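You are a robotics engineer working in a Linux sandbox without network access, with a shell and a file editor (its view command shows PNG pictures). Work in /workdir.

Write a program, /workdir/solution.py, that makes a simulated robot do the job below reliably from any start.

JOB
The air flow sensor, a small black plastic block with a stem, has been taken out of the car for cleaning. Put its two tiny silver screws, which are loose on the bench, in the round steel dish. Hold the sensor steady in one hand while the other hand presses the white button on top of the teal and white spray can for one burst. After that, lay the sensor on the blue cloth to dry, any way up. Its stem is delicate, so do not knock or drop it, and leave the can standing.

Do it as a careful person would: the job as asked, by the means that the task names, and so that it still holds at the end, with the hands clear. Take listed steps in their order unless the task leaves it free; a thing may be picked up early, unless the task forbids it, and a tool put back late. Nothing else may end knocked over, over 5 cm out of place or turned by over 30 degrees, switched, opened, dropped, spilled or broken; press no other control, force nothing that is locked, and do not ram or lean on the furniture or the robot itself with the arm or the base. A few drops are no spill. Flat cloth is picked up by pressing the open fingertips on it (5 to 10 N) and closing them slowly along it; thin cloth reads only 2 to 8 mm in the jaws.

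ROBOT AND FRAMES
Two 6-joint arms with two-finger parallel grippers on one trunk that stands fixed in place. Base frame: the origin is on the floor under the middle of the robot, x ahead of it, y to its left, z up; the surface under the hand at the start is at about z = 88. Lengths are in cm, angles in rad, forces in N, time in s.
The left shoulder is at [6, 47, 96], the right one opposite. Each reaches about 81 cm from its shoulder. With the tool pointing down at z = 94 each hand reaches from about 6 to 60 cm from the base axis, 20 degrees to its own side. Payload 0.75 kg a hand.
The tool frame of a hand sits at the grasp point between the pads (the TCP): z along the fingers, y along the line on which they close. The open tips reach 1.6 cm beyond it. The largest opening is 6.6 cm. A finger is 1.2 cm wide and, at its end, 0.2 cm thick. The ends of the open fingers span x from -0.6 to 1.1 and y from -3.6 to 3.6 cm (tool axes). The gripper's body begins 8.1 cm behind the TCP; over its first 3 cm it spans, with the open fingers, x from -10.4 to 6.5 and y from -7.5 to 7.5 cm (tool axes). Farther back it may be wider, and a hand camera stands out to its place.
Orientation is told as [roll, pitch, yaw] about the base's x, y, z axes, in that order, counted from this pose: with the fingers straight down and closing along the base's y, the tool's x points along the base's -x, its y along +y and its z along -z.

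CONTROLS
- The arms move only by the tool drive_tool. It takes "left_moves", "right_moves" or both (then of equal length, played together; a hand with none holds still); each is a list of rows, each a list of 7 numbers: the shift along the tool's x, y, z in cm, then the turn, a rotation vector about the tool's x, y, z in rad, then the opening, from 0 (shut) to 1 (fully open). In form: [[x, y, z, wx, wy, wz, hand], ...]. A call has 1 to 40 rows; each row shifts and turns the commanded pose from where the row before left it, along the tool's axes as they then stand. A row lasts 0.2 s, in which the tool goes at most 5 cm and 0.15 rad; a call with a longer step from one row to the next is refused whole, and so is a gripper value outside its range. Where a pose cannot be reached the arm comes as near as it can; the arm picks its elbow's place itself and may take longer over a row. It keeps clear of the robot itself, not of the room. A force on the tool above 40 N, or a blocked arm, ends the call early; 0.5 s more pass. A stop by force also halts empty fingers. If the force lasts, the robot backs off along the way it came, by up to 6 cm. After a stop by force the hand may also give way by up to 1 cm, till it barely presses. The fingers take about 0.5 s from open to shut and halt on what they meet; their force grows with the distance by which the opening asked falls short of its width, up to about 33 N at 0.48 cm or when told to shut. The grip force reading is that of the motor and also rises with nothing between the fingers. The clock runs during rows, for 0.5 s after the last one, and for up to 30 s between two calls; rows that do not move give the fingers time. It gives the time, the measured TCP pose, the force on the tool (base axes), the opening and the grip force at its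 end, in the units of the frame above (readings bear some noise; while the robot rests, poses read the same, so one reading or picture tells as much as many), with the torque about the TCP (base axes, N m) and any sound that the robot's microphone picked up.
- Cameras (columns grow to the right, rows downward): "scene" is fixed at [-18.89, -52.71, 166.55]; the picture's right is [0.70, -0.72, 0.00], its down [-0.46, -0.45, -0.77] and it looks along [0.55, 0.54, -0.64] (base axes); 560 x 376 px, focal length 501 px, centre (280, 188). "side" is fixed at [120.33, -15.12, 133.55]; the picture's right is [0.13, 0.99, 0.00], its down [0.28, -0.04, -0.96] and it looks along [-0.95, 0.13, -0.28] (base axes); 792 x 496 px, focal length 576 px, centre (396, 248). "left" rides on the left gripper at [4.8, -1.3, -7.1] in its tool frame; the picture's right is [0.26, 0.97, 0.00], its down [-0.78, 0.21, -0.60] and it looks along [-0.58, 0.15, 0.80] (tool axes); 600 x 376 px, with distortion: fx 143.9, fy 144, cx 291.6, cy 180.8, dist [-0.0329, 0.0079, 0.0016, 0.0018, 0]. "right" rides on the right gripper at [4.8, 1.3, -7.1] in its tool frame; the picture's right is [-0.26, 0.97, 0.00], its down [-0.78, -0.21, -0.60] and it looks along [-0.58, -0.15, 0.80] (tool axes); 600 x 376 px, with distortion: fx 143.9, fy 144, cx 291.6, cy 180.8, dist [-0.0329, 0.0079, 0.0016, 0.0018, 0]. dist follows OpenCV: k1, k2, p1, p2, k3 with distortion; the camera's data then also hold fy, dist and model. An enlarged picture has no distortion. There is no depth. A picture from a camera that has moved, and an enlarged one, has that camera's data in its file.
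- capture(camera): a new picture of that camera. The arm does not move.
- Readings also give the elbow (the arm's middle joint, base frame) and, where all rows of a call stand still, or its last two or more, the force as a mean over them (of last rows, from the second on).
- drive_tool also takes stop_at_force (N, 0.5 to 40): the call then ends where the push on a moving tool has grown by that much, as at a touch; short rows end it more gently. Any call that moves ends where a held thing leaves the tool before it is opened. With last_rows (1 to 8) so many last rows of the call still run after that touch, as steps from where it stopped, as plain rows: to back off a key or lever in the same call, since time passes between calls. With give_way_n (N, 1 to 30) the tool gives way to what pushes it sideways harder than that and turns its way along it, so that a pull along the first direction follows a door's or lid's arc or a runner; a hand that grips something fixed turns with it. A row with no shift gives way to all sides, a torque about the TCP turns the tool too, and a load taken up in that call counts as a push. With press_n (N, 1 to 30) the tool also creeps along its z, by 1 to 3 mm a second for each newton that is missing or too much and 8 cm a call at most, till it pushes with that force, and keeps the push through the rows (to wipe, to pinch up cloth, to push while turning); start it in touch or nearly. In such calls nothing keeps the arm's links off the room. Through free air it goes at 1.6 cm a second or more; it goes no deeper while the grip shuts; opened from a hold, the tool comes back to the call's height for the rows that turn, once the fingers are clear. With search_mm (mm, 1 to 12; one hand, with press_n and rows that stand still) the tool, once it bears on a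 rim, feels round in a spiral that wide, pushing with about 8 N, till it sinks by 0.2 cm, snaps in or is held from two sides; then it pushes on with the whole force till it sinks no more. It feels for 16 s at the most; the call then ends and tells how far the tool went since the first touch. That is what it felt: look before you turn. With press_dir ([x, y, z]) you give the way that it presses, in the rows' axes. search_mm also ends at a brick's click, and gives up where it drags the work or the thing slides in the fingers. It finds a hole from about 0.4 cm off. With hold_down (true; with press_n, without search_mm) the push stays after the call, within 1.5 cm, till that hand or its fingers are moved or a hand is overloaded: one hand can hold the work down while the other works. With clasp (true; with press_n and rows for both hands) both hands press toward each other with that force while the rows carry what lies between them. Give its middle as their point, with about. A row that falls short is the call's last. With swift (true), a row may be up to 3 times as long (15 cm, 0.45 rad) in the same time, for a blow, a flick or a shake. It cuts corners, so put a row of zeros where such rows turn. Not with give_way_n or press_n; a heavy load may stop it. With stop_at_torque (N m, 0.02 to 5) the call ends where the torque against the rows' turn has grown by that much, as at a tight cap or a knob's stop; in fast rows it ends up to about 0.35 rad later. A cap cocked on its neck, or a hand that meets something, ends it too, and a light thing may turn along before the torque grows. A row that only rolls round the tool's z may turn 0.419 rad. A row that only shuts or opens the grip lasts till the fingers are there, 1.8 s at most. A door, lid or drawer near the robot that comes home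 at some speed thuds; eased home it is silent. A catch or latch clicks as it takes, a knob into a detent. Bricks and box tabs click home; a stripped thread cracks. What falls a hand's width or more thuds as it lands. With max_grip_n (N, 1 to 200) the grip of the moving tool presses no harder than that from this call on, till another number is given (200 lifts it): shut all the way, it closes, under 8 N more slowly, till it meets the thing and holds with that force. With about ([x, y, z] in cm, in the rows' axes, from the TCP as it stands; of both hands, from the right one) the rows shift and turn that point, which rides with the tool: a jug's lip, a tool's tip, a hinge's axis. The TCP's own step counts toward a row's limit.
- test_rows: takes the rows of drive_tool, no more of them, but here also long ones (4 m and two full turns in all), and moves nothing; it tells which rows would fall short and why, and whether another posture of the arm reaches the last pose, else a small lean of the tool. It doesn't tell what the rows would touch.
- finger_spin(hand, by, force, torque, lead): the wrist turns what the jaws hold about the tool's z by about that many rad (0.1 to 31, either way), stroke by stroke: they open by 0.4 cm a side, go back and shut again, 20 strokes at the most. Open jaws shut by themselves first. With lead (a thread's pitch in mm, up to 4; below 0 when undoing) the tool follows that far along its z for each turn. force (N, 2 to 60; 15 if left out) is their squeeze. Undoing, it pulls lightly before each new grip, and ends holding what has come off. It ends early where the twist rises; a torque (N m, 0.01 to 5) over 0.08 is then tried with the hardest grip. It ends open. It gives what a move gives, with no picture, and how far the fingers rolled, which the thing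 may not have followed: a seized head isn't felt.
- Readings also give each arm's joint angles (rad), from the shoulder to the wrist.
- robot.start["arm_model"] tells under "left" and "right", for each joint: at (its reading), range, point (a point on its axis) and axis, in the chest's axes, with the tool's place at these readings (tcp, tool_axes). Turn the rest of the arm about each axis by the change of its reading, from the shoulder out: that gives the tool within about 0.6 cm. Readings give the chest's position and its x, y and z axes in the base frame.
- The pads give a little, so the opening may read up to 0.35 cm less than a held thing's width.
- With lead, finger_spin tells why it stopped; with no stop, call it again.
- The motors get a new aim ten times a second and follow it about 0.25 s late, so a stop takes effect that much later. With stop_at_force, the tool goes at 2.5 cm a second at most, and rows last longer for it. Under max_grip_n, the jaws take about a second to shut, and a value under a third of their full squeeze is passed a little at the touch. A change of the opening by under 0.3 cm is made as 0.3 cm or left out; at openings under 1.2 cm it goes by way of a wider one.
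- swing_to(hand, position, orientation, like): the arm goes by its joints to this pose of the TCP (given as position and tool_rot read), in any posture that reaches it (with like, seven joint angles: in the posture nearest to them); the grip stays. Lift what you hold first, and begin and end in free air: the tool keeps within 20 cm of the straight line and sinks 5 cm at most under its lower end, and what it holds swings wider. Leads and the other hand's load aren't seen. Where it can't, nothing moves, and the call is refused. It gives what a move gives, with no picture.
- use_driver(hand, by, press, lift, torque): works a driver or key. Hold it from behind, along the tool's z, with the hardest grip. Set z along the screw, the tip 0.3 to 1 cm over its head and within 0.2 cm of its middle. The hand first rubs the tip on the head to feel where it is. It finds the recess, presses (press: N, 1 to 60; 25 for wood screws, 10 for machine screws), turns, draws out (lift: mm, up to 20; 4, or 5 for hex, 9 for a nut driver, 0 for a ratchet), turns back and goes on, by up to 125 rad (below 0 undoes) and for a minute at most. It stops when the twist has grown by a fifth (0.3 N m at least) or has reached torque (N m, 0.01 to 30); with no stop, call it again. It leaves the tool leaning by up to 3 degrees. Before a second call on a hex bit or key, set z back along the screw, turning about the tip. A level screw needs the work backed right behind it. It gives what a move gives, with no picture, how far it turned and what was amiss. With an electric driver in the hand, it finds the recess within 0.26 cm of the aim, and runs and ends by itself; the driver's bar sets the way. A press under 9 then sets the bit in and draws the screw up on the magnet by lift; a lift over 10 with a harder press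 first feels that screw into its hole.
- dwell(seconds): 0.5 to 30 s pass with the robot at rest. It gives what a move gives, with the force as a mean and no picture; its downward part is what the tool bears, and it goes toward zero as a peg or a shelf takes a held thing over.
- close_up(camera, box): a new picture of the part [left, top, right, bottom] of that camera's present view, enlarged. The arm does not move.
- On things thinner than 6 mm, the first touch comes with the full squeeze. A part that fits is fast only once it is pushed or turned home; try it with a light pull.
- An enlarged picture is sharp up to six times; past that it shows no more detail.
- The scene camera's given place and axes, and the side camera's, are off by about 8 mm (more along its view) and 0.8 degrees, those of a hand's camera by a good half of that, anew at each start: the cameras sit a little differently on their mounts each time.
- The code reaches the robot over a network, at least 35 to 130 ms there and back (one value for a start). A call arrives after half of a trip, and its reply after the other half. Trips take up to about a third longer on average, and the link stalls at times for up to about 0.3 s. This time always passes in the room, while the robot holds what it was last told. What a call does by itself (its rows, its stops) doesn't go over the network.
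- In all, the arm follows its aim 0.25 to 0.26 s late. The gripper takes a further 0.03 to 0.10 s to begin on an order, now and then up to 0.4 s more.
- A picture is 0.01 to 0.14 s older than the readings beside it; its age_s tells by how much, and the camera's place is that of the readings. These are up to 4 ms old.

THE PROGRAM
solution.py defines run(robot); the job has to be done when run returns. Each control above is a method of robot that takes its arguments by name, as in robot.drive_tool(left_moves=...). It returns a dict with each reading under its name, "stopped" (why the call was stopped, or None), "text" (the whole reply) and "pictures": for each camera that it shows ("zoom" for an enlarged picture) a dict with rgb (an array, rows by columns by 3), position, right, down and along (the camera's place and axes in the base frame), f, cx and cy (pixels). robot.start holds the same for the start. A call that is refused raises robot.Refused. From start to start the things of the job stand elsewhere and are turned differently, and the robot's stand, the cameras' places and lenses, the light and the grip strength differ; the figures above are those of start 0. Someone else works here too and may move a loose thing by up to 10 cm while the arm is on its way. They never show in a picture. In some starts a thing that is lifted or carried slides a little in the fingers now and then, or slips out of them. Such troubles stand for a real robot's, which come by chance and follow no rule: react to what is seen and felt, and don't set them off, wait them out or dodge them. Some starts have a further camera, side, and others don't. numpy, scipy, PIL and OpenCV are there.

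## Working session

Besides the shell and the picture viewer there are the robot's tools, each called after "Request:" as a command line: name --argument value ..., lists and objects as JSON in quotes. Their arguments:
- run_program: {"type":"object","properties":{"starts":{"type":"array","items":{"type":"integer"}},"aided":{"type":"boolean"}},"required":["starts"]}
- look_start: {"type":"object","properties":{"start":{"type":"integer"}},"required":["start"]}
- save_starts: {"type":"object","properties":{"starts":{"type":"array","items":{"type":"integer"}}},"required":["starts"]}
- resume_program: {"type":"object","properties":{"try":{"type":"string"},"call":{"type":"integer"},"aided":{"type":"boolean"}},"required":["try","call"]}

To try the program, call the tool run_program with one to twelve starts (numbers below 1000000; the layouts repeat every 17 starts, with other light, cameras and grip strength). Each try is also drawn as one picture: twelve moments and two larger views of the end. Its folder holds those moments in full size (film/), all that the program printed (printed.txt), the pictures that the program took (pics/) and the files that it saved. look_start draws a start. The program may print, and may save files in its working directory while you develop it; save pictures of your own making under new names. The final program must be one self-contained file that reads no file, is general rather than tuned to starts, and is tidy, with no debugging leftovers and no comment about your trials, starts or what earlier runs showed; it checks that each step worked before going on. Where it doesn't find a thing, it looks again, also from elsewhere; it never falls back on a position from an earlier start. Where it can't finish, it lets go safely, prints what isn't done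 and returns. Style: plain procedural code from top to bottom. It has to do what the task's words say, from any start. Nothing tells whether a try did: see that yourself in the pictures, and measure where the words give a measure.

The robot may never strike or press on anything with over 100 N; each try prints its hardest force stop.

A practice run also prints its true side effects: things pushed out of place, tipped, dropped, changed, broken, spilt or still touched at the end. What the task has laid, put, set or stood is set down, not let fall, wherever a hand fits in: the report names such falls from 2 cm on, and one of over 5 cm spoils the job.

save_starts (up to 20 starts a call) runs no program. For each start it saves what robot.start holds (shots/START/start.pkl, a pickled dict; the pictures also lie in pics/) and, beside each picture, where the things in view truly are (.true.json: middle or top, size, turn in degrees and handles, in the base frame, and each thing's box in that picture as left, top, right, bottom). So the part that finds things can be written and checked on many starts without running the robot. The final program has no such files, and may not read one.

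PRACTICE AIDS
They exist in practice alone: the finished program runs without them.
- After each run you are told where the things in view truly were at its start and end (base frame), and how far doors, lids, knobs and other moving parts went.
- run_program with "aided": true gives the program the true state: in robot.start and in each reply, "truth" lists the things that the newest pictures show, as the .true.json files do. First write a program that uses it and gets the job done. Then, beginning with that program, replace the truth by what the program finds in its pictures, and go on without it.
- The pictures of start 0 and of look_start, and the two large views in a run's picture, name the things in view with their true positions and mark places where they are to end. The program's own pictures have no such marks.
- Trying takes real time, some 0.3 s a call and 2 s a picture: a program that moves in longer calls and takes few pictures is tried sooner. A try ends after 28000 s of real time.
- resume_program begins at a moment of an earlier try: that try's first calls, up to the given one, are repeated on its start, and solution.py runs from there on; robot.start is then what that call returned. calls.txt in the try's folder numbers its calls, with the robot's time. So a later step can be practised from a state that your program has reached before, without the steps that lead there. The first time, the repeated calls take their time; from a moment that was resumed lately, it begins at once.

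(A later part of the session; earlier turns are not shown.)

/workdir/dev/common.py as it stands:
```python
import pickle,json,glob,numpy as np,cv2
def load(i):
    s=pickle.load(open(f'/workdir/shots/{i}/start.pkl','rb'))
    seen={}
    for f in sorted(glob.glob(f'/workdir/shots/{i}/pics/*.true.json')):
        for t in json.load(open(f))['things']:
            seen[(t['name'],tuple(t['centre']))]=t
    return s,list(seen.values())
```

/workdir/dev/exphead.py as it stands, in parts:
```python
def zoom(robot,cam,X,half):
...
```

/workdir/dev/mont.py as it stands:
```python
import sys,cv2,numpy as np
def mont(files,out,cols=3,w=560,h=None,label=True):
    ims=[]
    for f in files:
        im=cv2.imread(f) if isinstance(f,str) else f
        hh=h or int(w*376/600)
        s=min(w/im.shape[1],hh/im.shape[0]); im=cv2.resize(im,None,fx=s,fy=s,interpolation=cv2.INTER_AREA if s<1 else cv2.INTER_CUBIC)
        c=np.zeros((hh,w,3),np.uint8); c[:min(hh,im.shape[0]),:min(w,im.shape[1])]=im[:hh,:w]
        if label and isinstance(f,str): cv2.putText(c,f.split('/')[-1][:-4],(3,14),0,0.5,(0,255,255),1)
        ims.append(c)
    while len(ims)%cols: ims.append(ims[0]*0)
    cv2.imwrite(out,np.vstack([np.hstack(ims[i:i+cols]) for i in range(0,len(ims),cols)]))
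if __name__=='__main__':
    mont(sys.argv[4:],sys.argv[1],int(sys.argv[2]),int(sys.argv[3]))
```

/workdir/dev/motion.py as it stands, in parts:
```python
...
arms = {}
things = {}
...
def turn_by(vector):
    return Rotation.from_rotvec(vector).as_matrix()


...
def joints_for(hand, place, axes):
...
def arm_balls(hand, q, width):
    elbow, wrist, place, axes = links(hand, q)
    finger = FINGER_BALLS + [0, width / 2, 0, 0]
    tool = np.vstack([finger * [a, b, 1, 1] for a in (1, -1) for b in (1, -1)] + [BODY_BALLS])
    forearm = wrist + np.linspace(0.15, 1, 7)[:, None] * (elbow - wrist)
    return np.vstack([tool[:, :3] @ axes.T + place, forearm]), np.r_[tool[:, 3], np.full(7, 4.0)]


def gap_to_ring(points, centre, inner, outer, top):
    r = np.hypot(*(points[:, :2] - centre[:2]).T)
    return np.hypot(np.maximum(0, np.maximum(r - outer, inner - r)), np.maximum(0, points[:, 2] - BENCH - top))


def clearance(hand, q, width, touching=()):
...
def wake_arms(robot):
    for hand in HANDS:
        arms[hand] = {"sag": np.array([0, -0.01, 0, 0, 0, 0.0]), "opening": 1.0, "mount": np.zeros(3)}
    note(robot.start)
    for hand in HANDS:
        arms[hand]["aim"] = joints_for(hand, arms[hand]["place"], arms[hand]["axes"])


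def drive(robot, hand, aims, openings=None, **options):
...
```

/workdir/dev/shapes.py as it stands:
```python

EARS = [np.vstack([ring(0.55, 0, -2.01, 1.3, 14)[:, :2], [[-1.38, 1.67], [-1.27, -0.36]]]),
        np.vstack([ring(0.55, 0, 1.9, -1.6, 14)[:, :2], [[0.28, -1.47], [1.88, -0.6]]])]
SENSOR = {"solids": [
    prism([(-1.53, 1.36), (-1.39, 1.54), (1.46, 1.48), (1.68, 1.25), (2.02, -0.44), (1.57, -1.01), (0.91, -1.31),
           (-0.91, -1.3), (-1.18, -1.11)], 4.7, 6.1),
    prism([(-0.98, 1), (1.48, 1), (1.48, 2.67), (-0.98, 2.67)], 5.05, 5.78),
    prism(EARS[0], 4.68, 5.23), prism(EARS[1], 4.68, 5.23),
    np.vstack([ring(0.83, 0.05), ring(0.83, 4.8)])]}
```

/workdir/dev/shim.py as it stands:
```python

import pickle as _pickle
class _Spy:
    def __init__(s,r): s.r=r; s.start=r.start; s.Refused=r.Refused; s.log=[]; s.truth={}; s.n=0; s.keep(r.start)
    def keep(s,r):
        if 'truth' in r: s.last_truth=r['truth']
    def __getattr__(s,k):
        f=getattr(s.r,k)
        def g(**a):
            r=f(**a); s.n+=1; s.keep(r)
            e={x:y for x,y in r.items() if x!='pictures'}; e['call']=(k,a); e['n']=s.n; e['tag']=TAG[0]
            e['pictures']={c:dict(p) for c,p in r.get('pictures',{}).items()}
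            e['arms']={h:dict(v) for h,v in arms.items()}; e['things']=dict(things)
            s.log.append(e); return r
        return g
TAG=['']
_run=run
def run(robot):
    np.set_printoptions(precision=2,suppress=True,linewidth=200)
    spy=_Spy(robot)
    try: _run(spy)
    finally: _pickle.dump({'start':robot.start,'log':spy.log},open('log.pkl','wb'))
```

```bash
cd /workdir; cat runs/006_start0/printed.txt | cut -c1-300; cat runs/006_start0/calls.txt | cut -c1-200; ls runs/006_start0/pics; cat dev/sensfit.py
```

```text
[ 8.25  1.   40.    1.    3.92  3.88  0.61  0.52]
at right at [ 31.34 -28.62  94.29] F [-0.3  3.4  7.4] w 6.59 sag [ -1. -15.   1.   8.  -4.  -9.] lead [-4.  2.  9.  3. -9. -4.] None
shut right at [ 31.38 -28.73  94.09] F [ 0.5 -1.1  1.7] w 0.0 sag [ -1. -15.   1.   8.  -4.  -9.] lead [ 1. -0.  4.  3. -2. -0.] []
16.2
up right at [ 31.16 -28.9  100.43] F [ 2.3  1.4 -8.9] w 0.0 sag [ -2.  -5.  -1.   1. -11.   0.] lead [ -2. -22.  -9.   6.  -6.  -5.] None
0.9 [-0.    0.03  0.89] [3.7 1.8 7. ] []
0.6 [0.05 0.01 0.51] [4.4 1.4 6.4] []
0.3 [0.08 0.05 0.22] [3.7 2.3 5.9] []
0 [ 0.12  0.06 -0.07] [4.7 1.8 5.5] []
-0.3 [ 0.05  0.06 -0.35] [4.8 2.3 6.4] []
-0.6 [-0.    0.03 -0.62] [4.5 1.9 6. ] []
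[{'name': 'air flow sensor', 'centre': [35.5, -21.3, 89.5], 'size': [5.0, 4.8, 6.1], 'yaw': 87.0, 'tilt': 68, 'foot_top_z': [86.2, 92.9]}]
open right at [ 52.67 -18.19  90.46] F [2.1 0.5 4.8] w 5.4 sag [ -2. -13.   3.  17.   1. -15.] lead [-2. -0.  7. 12.  1. -5.] []
[{'name': 'air flow sensor', 'centre': [35.5, -21.3, 89.5], 'size': [5.0, 4.8, 6.1], 'yaw': 87.0, 'tilt': 68, 'foot_top_z': [86.2, 92.9]}]
1 3.3 s drive_tool
2 3.4 s close_up
3 5.0 s drive_tool
4 5.0 s close_up
5 7.2 s drive_tool
6 7.3 s close_up
7 10.7 s drive_tool
8 12.7 s drive_tool
9 12.8 s close_up
10 19.4 s drive_tool
11 19.5 s close_up
12 21.7 s drive_tool
13 21.8 s close_up
14 22.6 s drive_tool
15 23.4 s drive_tool
16 24.2 s drive_tool
17 25.0 s drive_tool
18 25.8 s drive_tool
19 26.6 s drive_tool
20 26.6 s close_up
21 29.4 s drive_tool
22 29.5 s close_up
23 32.1 s drive_tool
24 32.2 s close_up
25 32.3 s close_up
26 38.1 s drive_tool
000_left.json
000_left.png
000_right.json
000_right.png
000_scene.json
000_scene.png
000_side.json
000_side.png
002_zoom.json
002_zoom.png
004_zoom.json
004_zoom.png
007_zoom.json
007_zoom.png
011_zoom.json
011_zoom.png
014_zoom.json
014_zoom.png
016_zoom.json
016_zoom.png
024_zoom.json
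024_zoom.png
026_zoom.json
026_zoom.png
029_zoom.json
029_zoom.png
030_zoom.json
030_zoom.png
exec(open('motion.py').read()); exec(open('vision.py').read())
import pickle,json
from scipy.optimize import least_squares
from mont import mont
L=pickle.load(open('../runs/004_start0/log.pkl','rb'))
V=[as_view(r['pictures']['zoom']) for r in L if 'cmd' not in r and 'zoom' in r['pictures']][3:]
for n in ('004','009'):
    p=json.load(open(f'../runs/002_start0/pics/{n}_zoom.json')); p['rgb']=cv2.imread(f'../runs/002_start0/pics/{n}_zoom.png')[:,:,::-1]; V.append(as_view(p))
c=np.array([0.05,-0.15])
def rot(P,s,sh): 
    a=-0.06; return ((np.array(P)+sh)*s)@np.array([[np.cos(a),np.sin(a)],[-np.sin(a),np.cos(a)]])
block=rot([[-1.57,1.2],[-1.45,1.33],[1.15,1.38],[1.45,1.15],[1.8,-0.5],[1.5,-0.98],[0.95,-1.3],[-0.95,-1.38],[-1.18,-1.2]],1.02,0)
conn=np.array([-1.08,1.28,2.5,4.85,5.8])
e=np.array([-2.0,1.3,1.72,-1.52,0.53,4.6,5.15]); 
P0=np.r_[block.ravel(),conn,e,[0.0,0.0,0.78,4.6],[-1.3,1.5,-1.3,-0.3,0.25,-1.4,1.7,-0.7]]
def build(P):
    b=P[:18].reshape(9,2); x0,x1,y1,z0,z1=P[18:23]; ax,ay,bx,by,r,e0,e1=P[23:30]; sx,sy,sr,zb=P[30:34]; R=P[34:42].reshape(4,2)
    return {'solids':[prism(b,zb,6.1),prism([[x0,1],[x1,1],[x1,y1],[x0,y1]],z0,z1),
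      prism(np.vstack([ring(r,0,ax,ay,16)[:,:2],R[:2]]),e0,e1),prism(np.vstack([ring(r,0,bx,by,16)[:,:2],R[2:]]),e0,e1),
      np.vstack([ring(sr,0.05,sx,sy),ring(sr,4.7,sx,sy)])]}
def pose(x): return np.array([31.7,-29.6,88])+x[:3], turn_by(x[3:])@turn_z(np.radians(-43))
def piv(x):
    p,R=pose(x); return p+UP*5.5-R@(UP*5.5),R
G=[slopes(v) for v in V]
def edges(v,g,sh,x,rng):
    X,n=outline(v,sh,*piv(x),5); uv=pixels(v,X); t=np.arange(-rng,rng+.1,0.5)
    S=uv[:,None]+t[:,None]*n[:,None]; d=sample(g[0],S)*n[:,:1]+sample(g[1],S)*n[:,1:]
    k=d.argmax(1); ok=d.max(1)>0.012
    return X[ok],n[ok],(uv+t[k,None]*n)[ok]
xs=np.zeros((len(V),6)); P=P0.copy()
for i,v in enumerate(V):
    m=(cv2.GaussianBlur(v['rgb'].mean(2),(0,0),2)<(100 if i<7 else 95)).astype(np.uint8)
    if i>=7:
        tgt={7:(352,215),8:(402,195)}[i]; X=np.array([31.7,-29.6,93.5 if i==8 else 93.2]); d=(np.array(tgt)-pixels(v,X))/pixels_per_cm(v,X); xs[i,:3]=v['axes'][:,:2]@d
    for rng in (25,25,20,15,10,8,5):
        X,n,E=edges(v,G[i],build(P),xs[i],rng); p,R=piv(xs[i]); O=(X-p)@R
        def res(x):
            p,R=piv(x); return np.r_[((pixels(v,O@R.T+p)-E)*n).sum(1),x[:3]*(2 if i<7 else .5),x[3:]*150]
        xs[i]=least_squares(res,xs[i],loss='soft_l1').x
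from scipy.spatial import cKDTree
for it in range(6):
    C=[]
    for i,v in enumerate(V):
        sh=build(P); X,n,E=edges(v,G[i],sh,xs[i],[10,8,6,4,4,3][it]); p,R=piv(xs[i]); O=(X-p)@R
        A=np.vstack(sh['solids']); off=np.cumsum([0]+[len(s) for s in sh['solids']])
        I=np.array([(a,b) for k in range(5) for a in range(off[k],off[k+1]) for b in range(a+1,off[k+1])])
        D=A[I[:,1]]-A[I[:,0]]; t=np.clip(np.einsum('pij,ij->pi',O[:,None]-A[I[:,0]],D)/(D*D).sum(1),0,1)
        k=np.linalg.norm(A[I[:,0]]+t[...,None]*D-O[:,None],axis=2).argmin(1)
        C.append((I[k],t[np.arange(len(k)),k][:,None],n,E))
    def res(z):
        Pn=z[:len(P)]; xn=z[len(P):].reshape(-1,6); A=np.vstack(build(Pn)['solids']); out=[(Pn-P0)*5,[300*(np.ptp(A[:,0])-5.0)],[300*(np.ptp(A[:,1])-4.75)],Pn[30:32]*0]
        for v,x,(I,t,n,E),i in zip(V,xn,C,range(9)):
            p,R=piv(x); O=A[I[:,0]]*(1-t)+A[I[:,1]]*t
            out+=[((pixels(v,O@R.T+p)-E)*n).sum(1),x[:3]*(2 if i<7 else .5),x[3:]*100]
        return np.concatenate(out)
    r=least_squares(res,np.r_[P,xs.ravel()],loss='soft_l1',max_nfev=12); P=r.x[:len(P)]; xs=r.x[len(P):].reshape(-1,6)
np.set_printoptions(precision=2,suppress=True,linewidth=200)
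print(P[:18].reshape(9,2).tolist().__repr__()[:0],P[:18],P[18:23],P[23:30],P[30:34],P[34:],np.median(np.abs(r.fun)),sep='\n'); print(np.c_[xs[:,:3],np.degrees(xs[:,3:])]); A=np.vstack(build(P)['solids']); print(A.min(0),A.max(0))
ims=[]
for v,x in zip(V,xs):
    im=v['rgb'][:,:,::-1].copy()
    for u in pixels(v,outline(v,build(P),*piv(x),5)[0]): cv2.circle(im,tuple((u*16).astype(int)),14,(0,0,255),-1,cv2.LINE_AA,4)
    ims.append(im)
mont(ims,'m.png',3,560)
```

View /workdir/runs/006_start0/film.png

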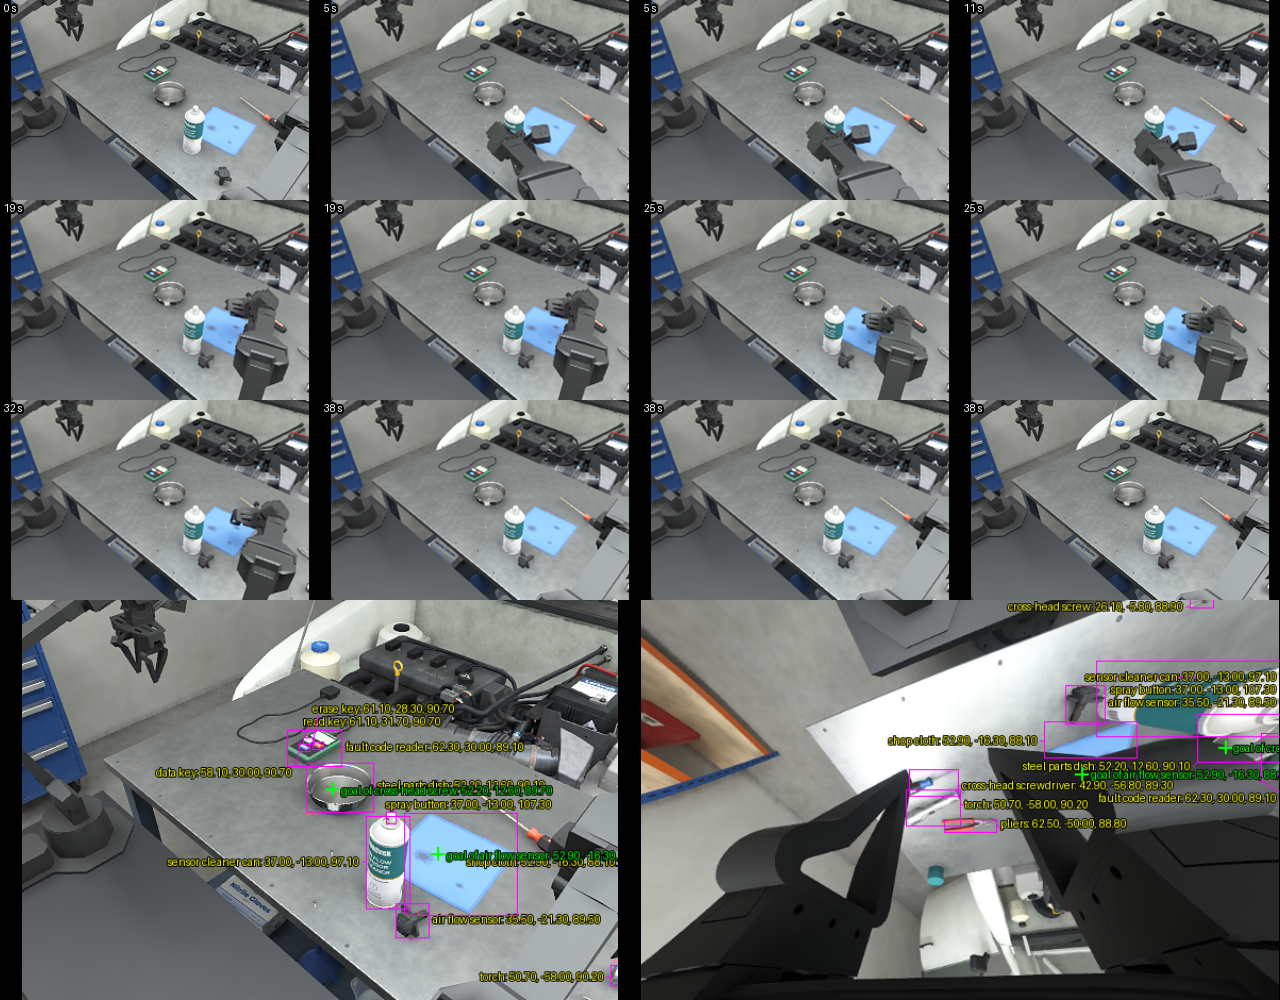

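```bash
cd /workdir; python3 dev/mont.py dev/m.png 3 520 runs/006_start0/pics/002_zoom.png runs/006_start0/pics/004_zoom.png runs/006_start0/pics/007_zoom.png runs/006_start8/pics/002_zoom.png runs/006_start8/pics/00[3-9]_zoom.png runs/006_start8/pics/01[0-5]_zoom.png; ls runs/006_start8/pics; python3 -c "
import pickle
L=pickle.load(open('runs/006_start0/log.pkl','rb'))
for e in L['log'][:9]:
    print(e['n'],e['call'][0],e.get('time_s'),[ (t['centre'],t['yaw'],t.get('tilt')) for t in e.get('truth',[]) if t['name']=='air flow sensor'], e.get('stopped'), [l for l in e['text'].split('\n') if 'heard' in l])
"
```

```text
000_left.json
000_left.png
000_right.json
000_right.png
000_scene.json
000_scene.png
000_side.json
000_side.png
002_zoom.json
002_zoom.png
006_zoom.json
006_zoom.png
008_zoom.json
008_zoom.png
012_zoom.json
012_zoom.png
015_zoom.json
015_zoom.png
017_zoom.json
017_zoom.png
025_zoom.json
025_zoom.png
028_zoom.json
028_zoom.png
030_zoom.json
030_zoom.png
031_zoom.json
031_zoom.png
1 drive_tool 3.3 [([35.0, -22.3, 92.0], 97.0, 91)] None []
2 close_up None [([35.1, -22.0, 90.7], 113.0, 74)] None []
3 drive_tool 5.0 [([35.5, -21.3, 89.5], 87.0, 68)] None []
4 close_up None [([35.5, -21.3, 89.5], 87.0, 68)] None []
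5 drive_tool 7.2 [([35.5, -21.3, 89.5], 87.0, 68)] None []
6 close_up None [([35.5, -21.3, 89.5], 87.0, 68)] None []
7 drive_tool 10.7 [([35.5, -21.3, 89.5], 87.0, 68)] None []
8 drive_tool 12.7 [([35.5, -21.3, 89.5], 87.0, 68)] None []
9 close_up None [([35.5, -21.3, 89.5], 87.0, 68)] None []
```

View /workdir/dev/m.png

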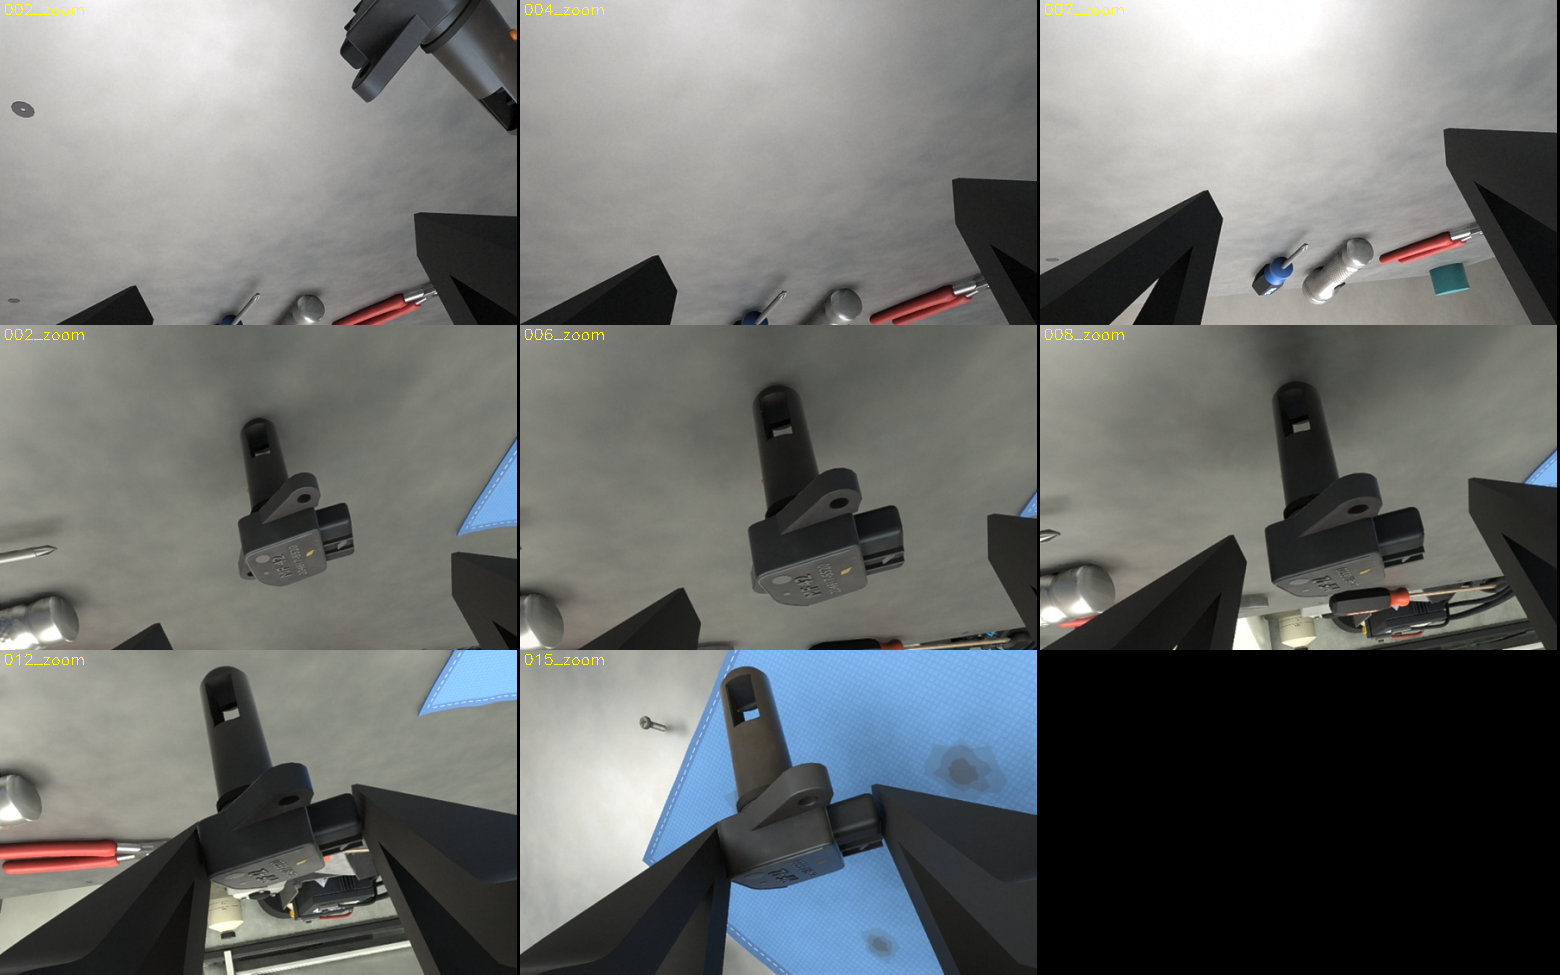

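```bash
cd /workdir/dev; cat > t1.py <<'E'
exec(open('motion.py').read())
import pickle
np.set_printoptions(precision=2,suppress=True,linewidth=200)
L=pickle.load(open('../runs/006_start0/log.pkl','rb'))
class R: start=L['start']
wake_arms(R)
e=L['log'][0]; things.update(e['things']); print(things)
p,r=arms['right']['place'].copy(),arms['right']['axes'].copy()
for row in e['call'][1]['right_moves']:
    p=p+r@row[:3]; r=r@turn_by(row[3:6]); q=joints_for('right',p,r)
    pts,rad=arm_balls('right',q,6.6)
    print(p,q,clearance('right',q,6.6),(gap_to_ring(pts,things['sensor'],0,3,6.1)-rad).min())
print(e['text'])
E
python3 t1.py
```

```text
{'can': array([ 37. , -13. ,  97.1]), 'dish': array([52.2, 12.6, 90.1]), 'sensor': array([ 31.56, -29.82,  88.  ])}
[ 30.19 -47.07 115.39] [ 0.   -0.33  1.59 -0.    1.9   0.  ] 22.423219769011123 22.423219769011123
[ 30.95 -45.48 113.76] [ 0.11 -0.3   1.63 -0.06  1.86  0.19] 20.0885211457644 20.0885211457644
[ 31.52 -43.76 112.16] [ 0.22 -0.27  1.66 -0.12  1.83  0.38] 17.728472137006804 17.728472137006804
[ 31.92 -41.93 110.6 ] [ 0.33 -0.25  1.7  -0.18  1.79  0.57] 15.437509874909296 15.437509874909296
[ 32.12 -40.01 109.09] [ 0.43 -0.22  1.73 -0.24  1.76  0.76] 13.264253920912484 13.264253920912484
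[ 32.12 -38.01 107.63] [ 0.54 -0.19  1.77 -0.3   1.72  0.95] 11.270500113282775 11.270500113282775
[ 31.92 -35.95 106.23] [ 0.65 -0.17  1.8  -0.36  1.69  1.14] 9.544781593458518 9.544781593458518
[ 31.51 -33.84 104.88] [ 0.76 -0.14  1.84 -0.41  1.65  1.33] 8.183172233447005 8.183172233447005
[ 30.89 -31.69 103.59] [ 0.87 -0.11  1.87 -0.47  1.62  1.52] 6.739230438204195 7.0273093964917255
[ 30.04 -29.53 102.35] [ 0.98 -0.09  1.91 -0.53  1.58  1.7 ] 5.0631562187114785 6.014048514711385
[ 28.95 -27.37 101.16] [ 1.08 -0.06  1.94 -0.59  1.55  1.89] 4.282722020358543 5.346554458077241
[ 27.6  -25.24 100.01] [ 1.19 -0.03  1.98 -0.65  1.51  2.08] 4.707887833150709 5.339472418299877
[ 27.6  -25.24 100.01] [ 1.19 -0.03  1.98 -0.65  1.51  2.08] 4.707887833150709 5.339472418299877
time_s: 3.3
left_position: [30.08, 47.05, 115.83]
left_tool_rot: [0.0, 0.005, 0.0]
left_wrist_force: [-1.3, 0.4, -1.3]
left_ft_torque: [0.03, 0.09, 0.03]
left_gripper_width: 6.59
left_grasp_force: 0.1
left_joint angles: [-0.002, -0.337, 0.0, 1.585, 0.0, 1.899, -0.002]
left_elbow: [1.73, 47.0, 126.3]
right_position: [27.65, -25.36, 100.11]
right_tool_rot: [0.002, -0.709, -0.749]
right_wrist_force: [2.2, 2.9, 7.3]
right_ft_torque: [-0.29, 0.16, -0.22]
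right_gripper_width: 6.59
right_grasp_force: 0.0
right_joint angles: [1.192, -0.037, 0.0, 1.979, -0.653, 1.511, 2.086]
right_elbow: [7.8, -42.49, 126.2]
right joints allow a turn about the tool's z of: [0.873, -5.061]
chest position: [0.0, 0.01, 95.99]
chest axes: [[1.0, 0.0, 0.0], [0.0, 1.0, 0.0], [0.0, 0.0, 1.0]]
```

```bash
cd /workdir/dev; cat > exp3.py <<'E'
def run(robot):
    wake_arms(robot); h='right'
    goal=np.array([1.19,-0.03,1.98,-0.65,1.51,2.08]); q0=arms[h]['q']
    S=np.array([33,-26,93.])
    for k in np.linspace(0,1,13)[1:]:
        r=drive(robot,h,[q0+k*(goal-q0)+arms[h]['sag']])
        zoom(robot,'side',S,12)
        print(r['time_s'],arms[h]['place'],[(t['centre'],t['yaw'],t.get('tilt')) for t in robot.last_truth if t['name']=='air flow sensor'])
    for k in range(6):
        r=robot.dwell(seconds=0.5); zoom(robot,'side',S,12)
        print(r['time_s'],arms[h]['place'],[(t['centre'],t['yaw'],t.get('tilt')) for t in robot.last_truth if t['name']=='air flow sensor'])
E
cat motion.py vision.py shapes.py exphead.py exp3.py shim.py > ../solution.py
```

```text
(no output)
```

Request:
run_program --starts '[0]' --aided true

```text
start 0: the program ran to its end; ended at 18 s after 36 calls; force stops 0; side effects: none; picture: runs/007_start0/film.png
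truly, at the start (base frame, cm): cross-head screw middle [26.1, -5.8, 88.9], turned -79.0 degrees; steel parts dish middle [52.2, 12.6, 90.1], turned 128.0 degrees; cross-head screw middle [37.7, 1.0, 88.9], turned -1.0 degrees; air flow sensor middle [31.7, -29.6, 91.0], turned -43.0 degrees; spray button middle [37.0, -13.0, 107.3], slid to -0.0 (shut 0.0, open 0.3); shop cloth middle [53.0, -16.0, 88.1], its own corners [[42.1, -7.2, 88.1], [44.3, -26.9, 88.1], [64.0, -24.9, 88.3], [61.9, -5.0, 88.1]], 100% lying open; cross-head screwdriver middle [42.9, -56.8, 89.3], turned -82.0 degrees; torch middle [50.7, -58.0, 90.2], turned -78.0 degrees; sensor cleaner can middle [37.0, -13.0, 97.1], turned -90.0 degrees; data key middle [58.1, 30.0, 90.7], slid to -0.0 (shut 0.0, open 0.2); read key middle [61.1, 31.7, 90.7], slid to -0.0 (shut 0.0, open 0.2); pliers middle [62.5, -50.0, 88.8], turned 80.0 degrees; erase key middle [61.1, 28.3, 90.7], slid to -0.0 (shut 0.0, open 0.2); fault code reader middle [62.3, 30.0, 89.1], turned -90.0 degrees
truly, at the end (base frame, cm): steel parts dish middle [52.2, 12.6, 90.1], turned 128.0 degrees; cross-head screw middle [37.7, 1.0, 88.9], turned -1.0 degrees; air flow sensor middle [31.1, -38.9, 91.0], turned 150.0 degrees; spray button middle [37.0, -13.0, 107.3], slid to -0.0 (shut 0.0, open 0.3); shop cloth middle [53.0, -16.0, 88.1], its own corners [[42.1, -7.2, 88.1], [44.3, -26.9, 88.1], [64.0, -24.9, 88.3], [61.9, -5.0, 88.1]], 100% lying open; sensor cleaner can middle [37.0, -13.0, 97.1], turned -90.0 degrees; cross-head screwdriver middle [42.9, -56.8, 89.3], turned -82.0 degrees; data key middle [58.1, 30.0, 90.7], slid to -0.0 (shut 0.0, open 0.2); torch middle [50.7, -58.0, 90.2], turned -78.0 degrees;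 cross-head screwdriver middle [70.6, -22.3, 89.3], turned -104.0 degrees; read key middle [61.1, 31.7, 90.7], slid to -0.0 (shut 0.0, open 0.2); erase key middle [61.1, 28.3, 90.7], slid to -0.0 (shut 0.0, open 0.2); fault code reader middle [62.3, 30.0, 89.1], turned -90.0 degrees; pliers middle [62.5, -50.0, 88.8], turned 80.0 degrees
truly, parts that move: spray button slides from 0 (shut) to 3 (open) mm: -0 at the start, -0 to -0 on the way, -0 at the end; data key slides from 0 (shut) to 2 (open) mm: -0 at the start, -0 to -0 on the way, -0 at the end; read key slides from 0 (shut) to 2 (open) mm: -0 at the start, -0 to -0 on the way, -0 at the end; erase key slides from 0 (shut) to 2 (open) mm: -0 at the start, -0 to -0 on the way, -0 at the end
0.8 [ 30.43 -45.69 115.  ] [([31.7, -29.6, 91.0], -43.0, 0)]
1.9 [ 31.11 -44.19 113.44] [([31.7, -29.6, 91.0], -43.0, 0)]
2.8 [ 31.5  -42.57 112.  ] [([31.7, -29.6, 91.0], -43.0, 0)]
3.6 [ 31.89 -40.81 110.51] [([31.7, -29.6, 91.0], -43.0, 0)]
4.5 [ 32.1  -38.98 109.18] [([31.7, -29.6, 91.0], -43.0, 0)]
5.4 [ 31.99 -37.17 107.91] [([31.7, -29.6, 91.0], -43.0, 0)]
6.3 [ 31.74 -35.29 106.55] [([31.7, -29.6, 91.0], -43.0, 0)]
7.2 [ 31.32 -33.39 105.29] [([31.7, -29.6, 91.0], -43.0, 0)]
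8.1 [ 30.73 -31.5  103.95] [([31.7, -29.6, 91.0], -43.0, 0)]
8.9 [ 29.96 -29.36 102.68] [([31.7, -29.6, 91.0], -43.0, 0)]
9.8 [ 28.91 -27.32 101.52] [([31.7, -29.6, 91.0], -43.0, 0)]
10.7 [ 27.76 -25.44 100.42] [([27.2, -34.7, 93.0], -20.0, 58)]
11.9 [ 27.76 -25.44 100.42] [([31.1, -38.9, 91.0], 150.0, 180)]
13.1 [ 27.76 -25.44 100.42] [([31.1, -38.9, 91.0], 150.0, 180)]
14.2 [ 27.76 -25.44 100.42] [([31.1, -38.9, 91.0], 150.0, 180)]
15.4 [ 27.76 -25.44 100.42] [([31.1, -38.9, 91.0], 150.0, 180)]
16.6 [ 27.76 -25.44 100.42] [([31.1, -38.9, 91.0], 150.0, 180)]
17.8 [ 27.76 -25.44 100.42] [([31.1, -38.9, 91.0], 150.0, 180)]
```

```bash
cd /workdir; ls runs/007_start0/pics/*zoom.png | sed -n '8,13p' | xargs python3 dev/mont.py dev/m.png 3 560
```

```text
(no output)
```

View /workdir/dev/m.png

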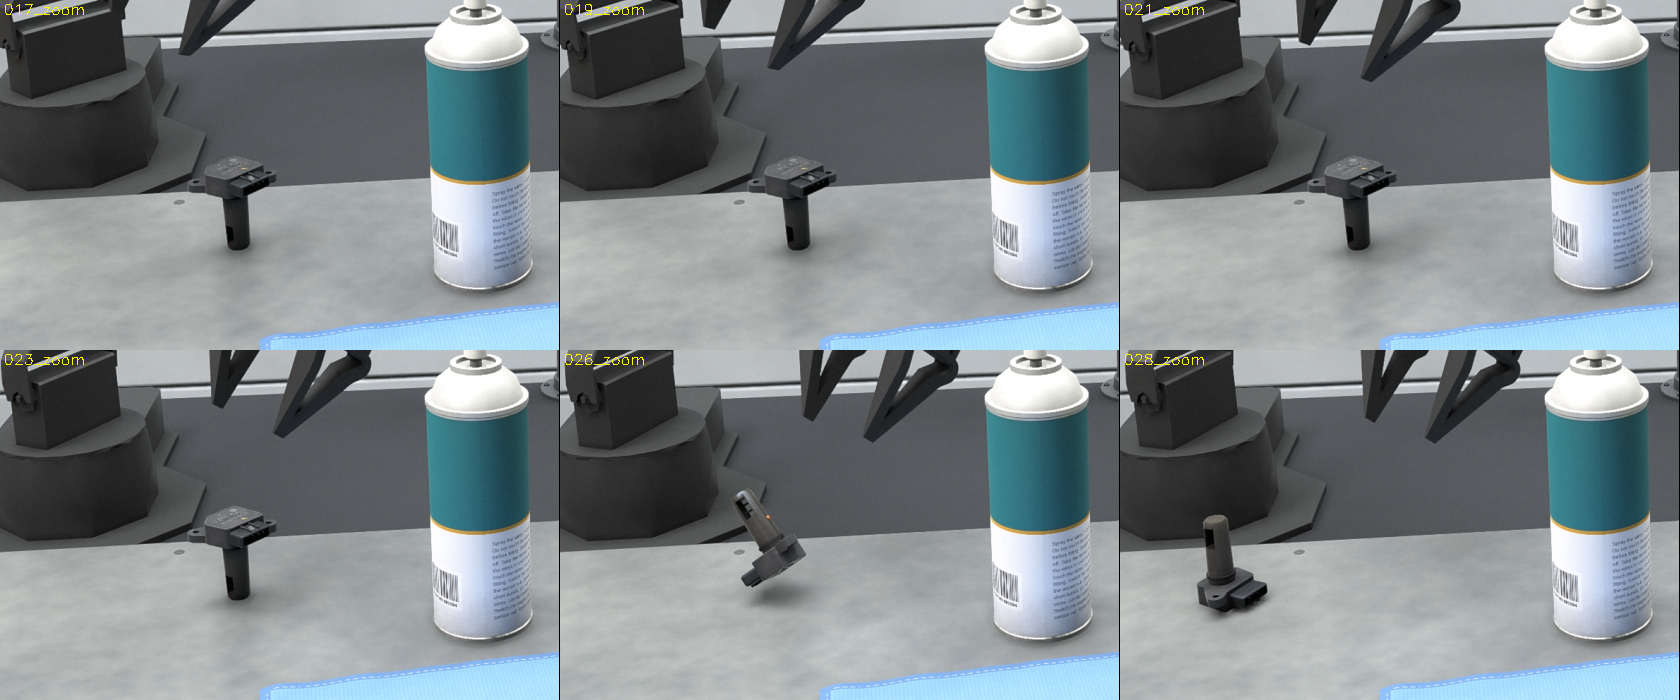

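```bash
cd /workdir/dev; cat > t2.py <<'E'
exec(open('motion.py').read()); exec(open('vision.py').read())
import pickle
from common import load
from mont import mont
np.set_printoptions(precision=2,suppress=True,linewidth=200)
for i in range(17):
    s,T=load(i)
    print(i,[(t['name'][:8],t['centre'][:2],t['yaw']) for t in T if t['name'] in('sensor cleaner can','air flow sensor','cross-head screw','steel parts dish')], s['pictures']['left']['f'],s['pictures']['right']['f'],s['pictures']['scene']['f'])
L=pickle.load(open('../runs/005_start0/log.pkl','rb'))
ims=[]
for e in L['log']:
    if 'zoom' in e['pictures']:
        print(e['n'],e['tag'],e['call'][1]); 
        im=np.ascontiguousarray(e['pictures']['zoom']['rgb'][:,:,::-1]); cv2.putText(im,f"{e['n']} {e['tag']}",(5,20),0,0.7,(0,255,255),2); ims.append(im)
mont(ims[:16],'m.png',4,480)
E
python3 t2.py
```

```text
0 [('cross-he', [26.1, -5.8], -79.0), ('steel pa', [52.2, 12.6], 128.0), ('cross-he', [37.7, 1.0], -1.0), ('air flow', [31.7, -29.6], -43.0), ('sensor c', [37.0, -13.0], -90.0)] 143.9 143.9 501.4
1 [('cross-he', [23.5, 11.7], -117.0), ('steel pa', [51.8, 10.6], -162.0), ('cross-he', [33.0, 2.2], -34.0), ('air flow', [29.4, -32.3], -57.0), ('sensor c', [37.0, -13.0], -90.0)] 143.9 143.9 502.4
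2 [('cross-he', [32.5, -3.7], 36.0), ('steel pa', [64.6, 10.9], -95.0), ('cross-he', [38.4, 8.7], -12.0), ('air flow', [51.9, -33.0], 59.0), ('sensor c', [37.0, -13.0], -90.0)] 143.9 143.9 392.2
3 [('cross-he', [31.4, -8.8], 77.0), ('steel pa', [53.1, 15.9], 108.0), ('cross-he', [30.7, 9.1], -122.0), ('air flow', [38.1, -25.6], -86.0), ('sensor c', [37.0, -8.0], -90.0)] 143.9 143.9 516.5
4 [('steel pa', [61.3, 8.8], -174.0), ('cross-he', [35.9, 16.5], -22.0), ('air flow', [31.5, -27.5], 21.0), ('sensor c', [37.0, -13.0], -90.0)] 143.9 143.9 390.7
5 [('cross-he', [31.1, -3.5], -3.0), ('steel pa', [61.3, -0.6], 19.0), ('cross-he', [39.9, -11.4], 166.0), ('air flow', [43.3, -35.3], 127.0), ('sensor c', [42.0, -18.0], -90.0)] 143.9 143.9 516.5
6 [('cross-he', [35.5, -8.3], 55.0), ('steel pa', [54.5, 8.7], 164.0), ('cross-he', [32.1, 0.7], -151.0), ('air flow', [46.9, -37.8], -35.0), ('sensor c', [42.0, -13.0], -90.0)] 143.9 143.9 443.8
7 [('cross-he', [34.8, -3.0], 84.0), ('steel pa', [51.7, 7.8], -120.0), ('cross-he', [29.7, 0.5], 131.0), ('air flow', [33.9, -37.9], 50.0), ('sensor c', [37.0, -13.0], -90.0)] 143.9 143.9 504.3
8 [('cross-he', [50.0, -4.0], -78.0), ('steel pa', [66.7, 12.9], -140.0), ('cross-he', [37.2, 13.6], -173.0), ('air flow', [54.7, -38.1], 18.0), ('sensor c', [37.0, -13.0], -90.0)] 143.9 143.9 371.9
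9 [('cross-he', [33.1, -1.1], 6.0), ('steel pa', [53.4, 4.7], 171.0), ('cross-he', [37.4, -8.0], -96.0), ('air flow', [39.9, -45.2], 134.0), ('sensor c', [37.0, -18.0], -90.0)] 143.9 143.9 456.2
10 [('cross-he', [38.2, 38.4], 92.0), ('steel pa', [56.7, 41.3], -119.0), ('cross-he', [43.3, 27.9], -44.0), ('air flow', [28.9, -8.5], -42.0), ('sensor c', [37.0, 17.0], -90.0)] 143.9 143.9 516.5
11 [('cross-he', [41.3, -2.6], 93.0), ('steel pa', [62.9, 10.3], 8.0), ('cross-he', [43.3, -4.3], 36.0), ('air flow', [58.6, -38.1], 115.0), ('sensor c', [37.0, -18.0], -90.0)] 143.9 143.9 430.1
12 [('cross-he', [27.7, 13.8], -52.0), ('steel pa', [52.6, 14.6], -17.0), ('cross-he', [32.8, 19.8], -71.0), ('air flow', [42.3, -30.9], 164.0), ('sensor c', [37.0, -13.0], -90.0)] 143.9 143.9 468.4
13 [('cross-he', [46.1, 8.5], 82.0), ('steel pa', [62.0, 5.4], 57.0), ('cross-he', [49.7, 13.2], 76.0), ('air flow', [48.1, -40.6], 108.0), ('sensor c', [42.0, -18.0], -90.0)] 143.9 143.9 505.0
14 [('cross-he', [33.3, -6.5], -81.0), ('steel pa', [60.3, 6.5], -142.0), ('cross-he', [46.8, -2.1], 172.0), ('air flow', [34.3, -36.5], 4.0), ('sensor c', [37.0, -13.0], -90.0)] 143.9 143.9 417.9
15 [('cross-he', [40.3, 19.5], 166.0), ('steel pa', [54.8, 19.3], -167.0), ('cross-he', [40.4, 3.6], -55.0), ('air flow', [49.2, -43.2], -44.0), ('sensor c', [37.0, -8.0], -90.0)] 143.9 143.9 388.8
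16 [('steel pa', [53.0, 16.8], -158.0), ('cross-he', [40.0, 1.5], -58.0), ('air flow', [36.5, -27.7], -176.0), ('sensor c', [37.0, -8.0], -90.0)] 143.9 143.9 438.2
1 tips {'camera': 'left', 'box': [199, 105, 384, 221]}
2 tips {'camera': 'right', 'box': [198, 105, 383, 221]}
5 screw9 {'camera': 'left', 'box': [219, 87, 361, 176]}
8 screw3 {'camera': 'left', 'box': [240, 113, 340, 175]}
11 screw0 {'camera': 'left', 'box': [236, 136, 343, 203]}
14 held {'camera': 'left', 'box': [238, 134, 345, 201]}
16 dish {'camera': 'left', 'box': [136, 10, 457, 211]}
20 indish {'camera': 'left', 'box': [206, 61, 389, 176]}
23 screw9 {'camera': 'left', 'box': [224, 85, 360, 170]}
26 screw3 {'camera': 'left', 'box': [243, 113, 343, 175]}
28 screw0 {'camera': 'left', 'box': [237, 133, 343, 200]}
31 held {'camera': 'left', 'box': [238, 134, 345, 201]}
33 dish {'camera': 'left', 'box': [138, 10, 456, 209]}
37 indish {'camera': 'left', 'box': [208, 62, 390, 176]}
39 button9 {'camera': 'left', 'box': [234, 44, 369, 129]}
44 button3 {'camera': 'left', 'box': [228, 69, 369, 158]}
49 button3 {'camera': 'left', 'box': [226, 94, 368, 183]}
52 press {'camera': 'side', 'box': [271, 216, 403, 299]}
57 press {'camera': 'side', 'box': [271, 216, 403, 299]}
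62 press {'camera': 'side', 'box': [271, 216, 403, 299]}
```

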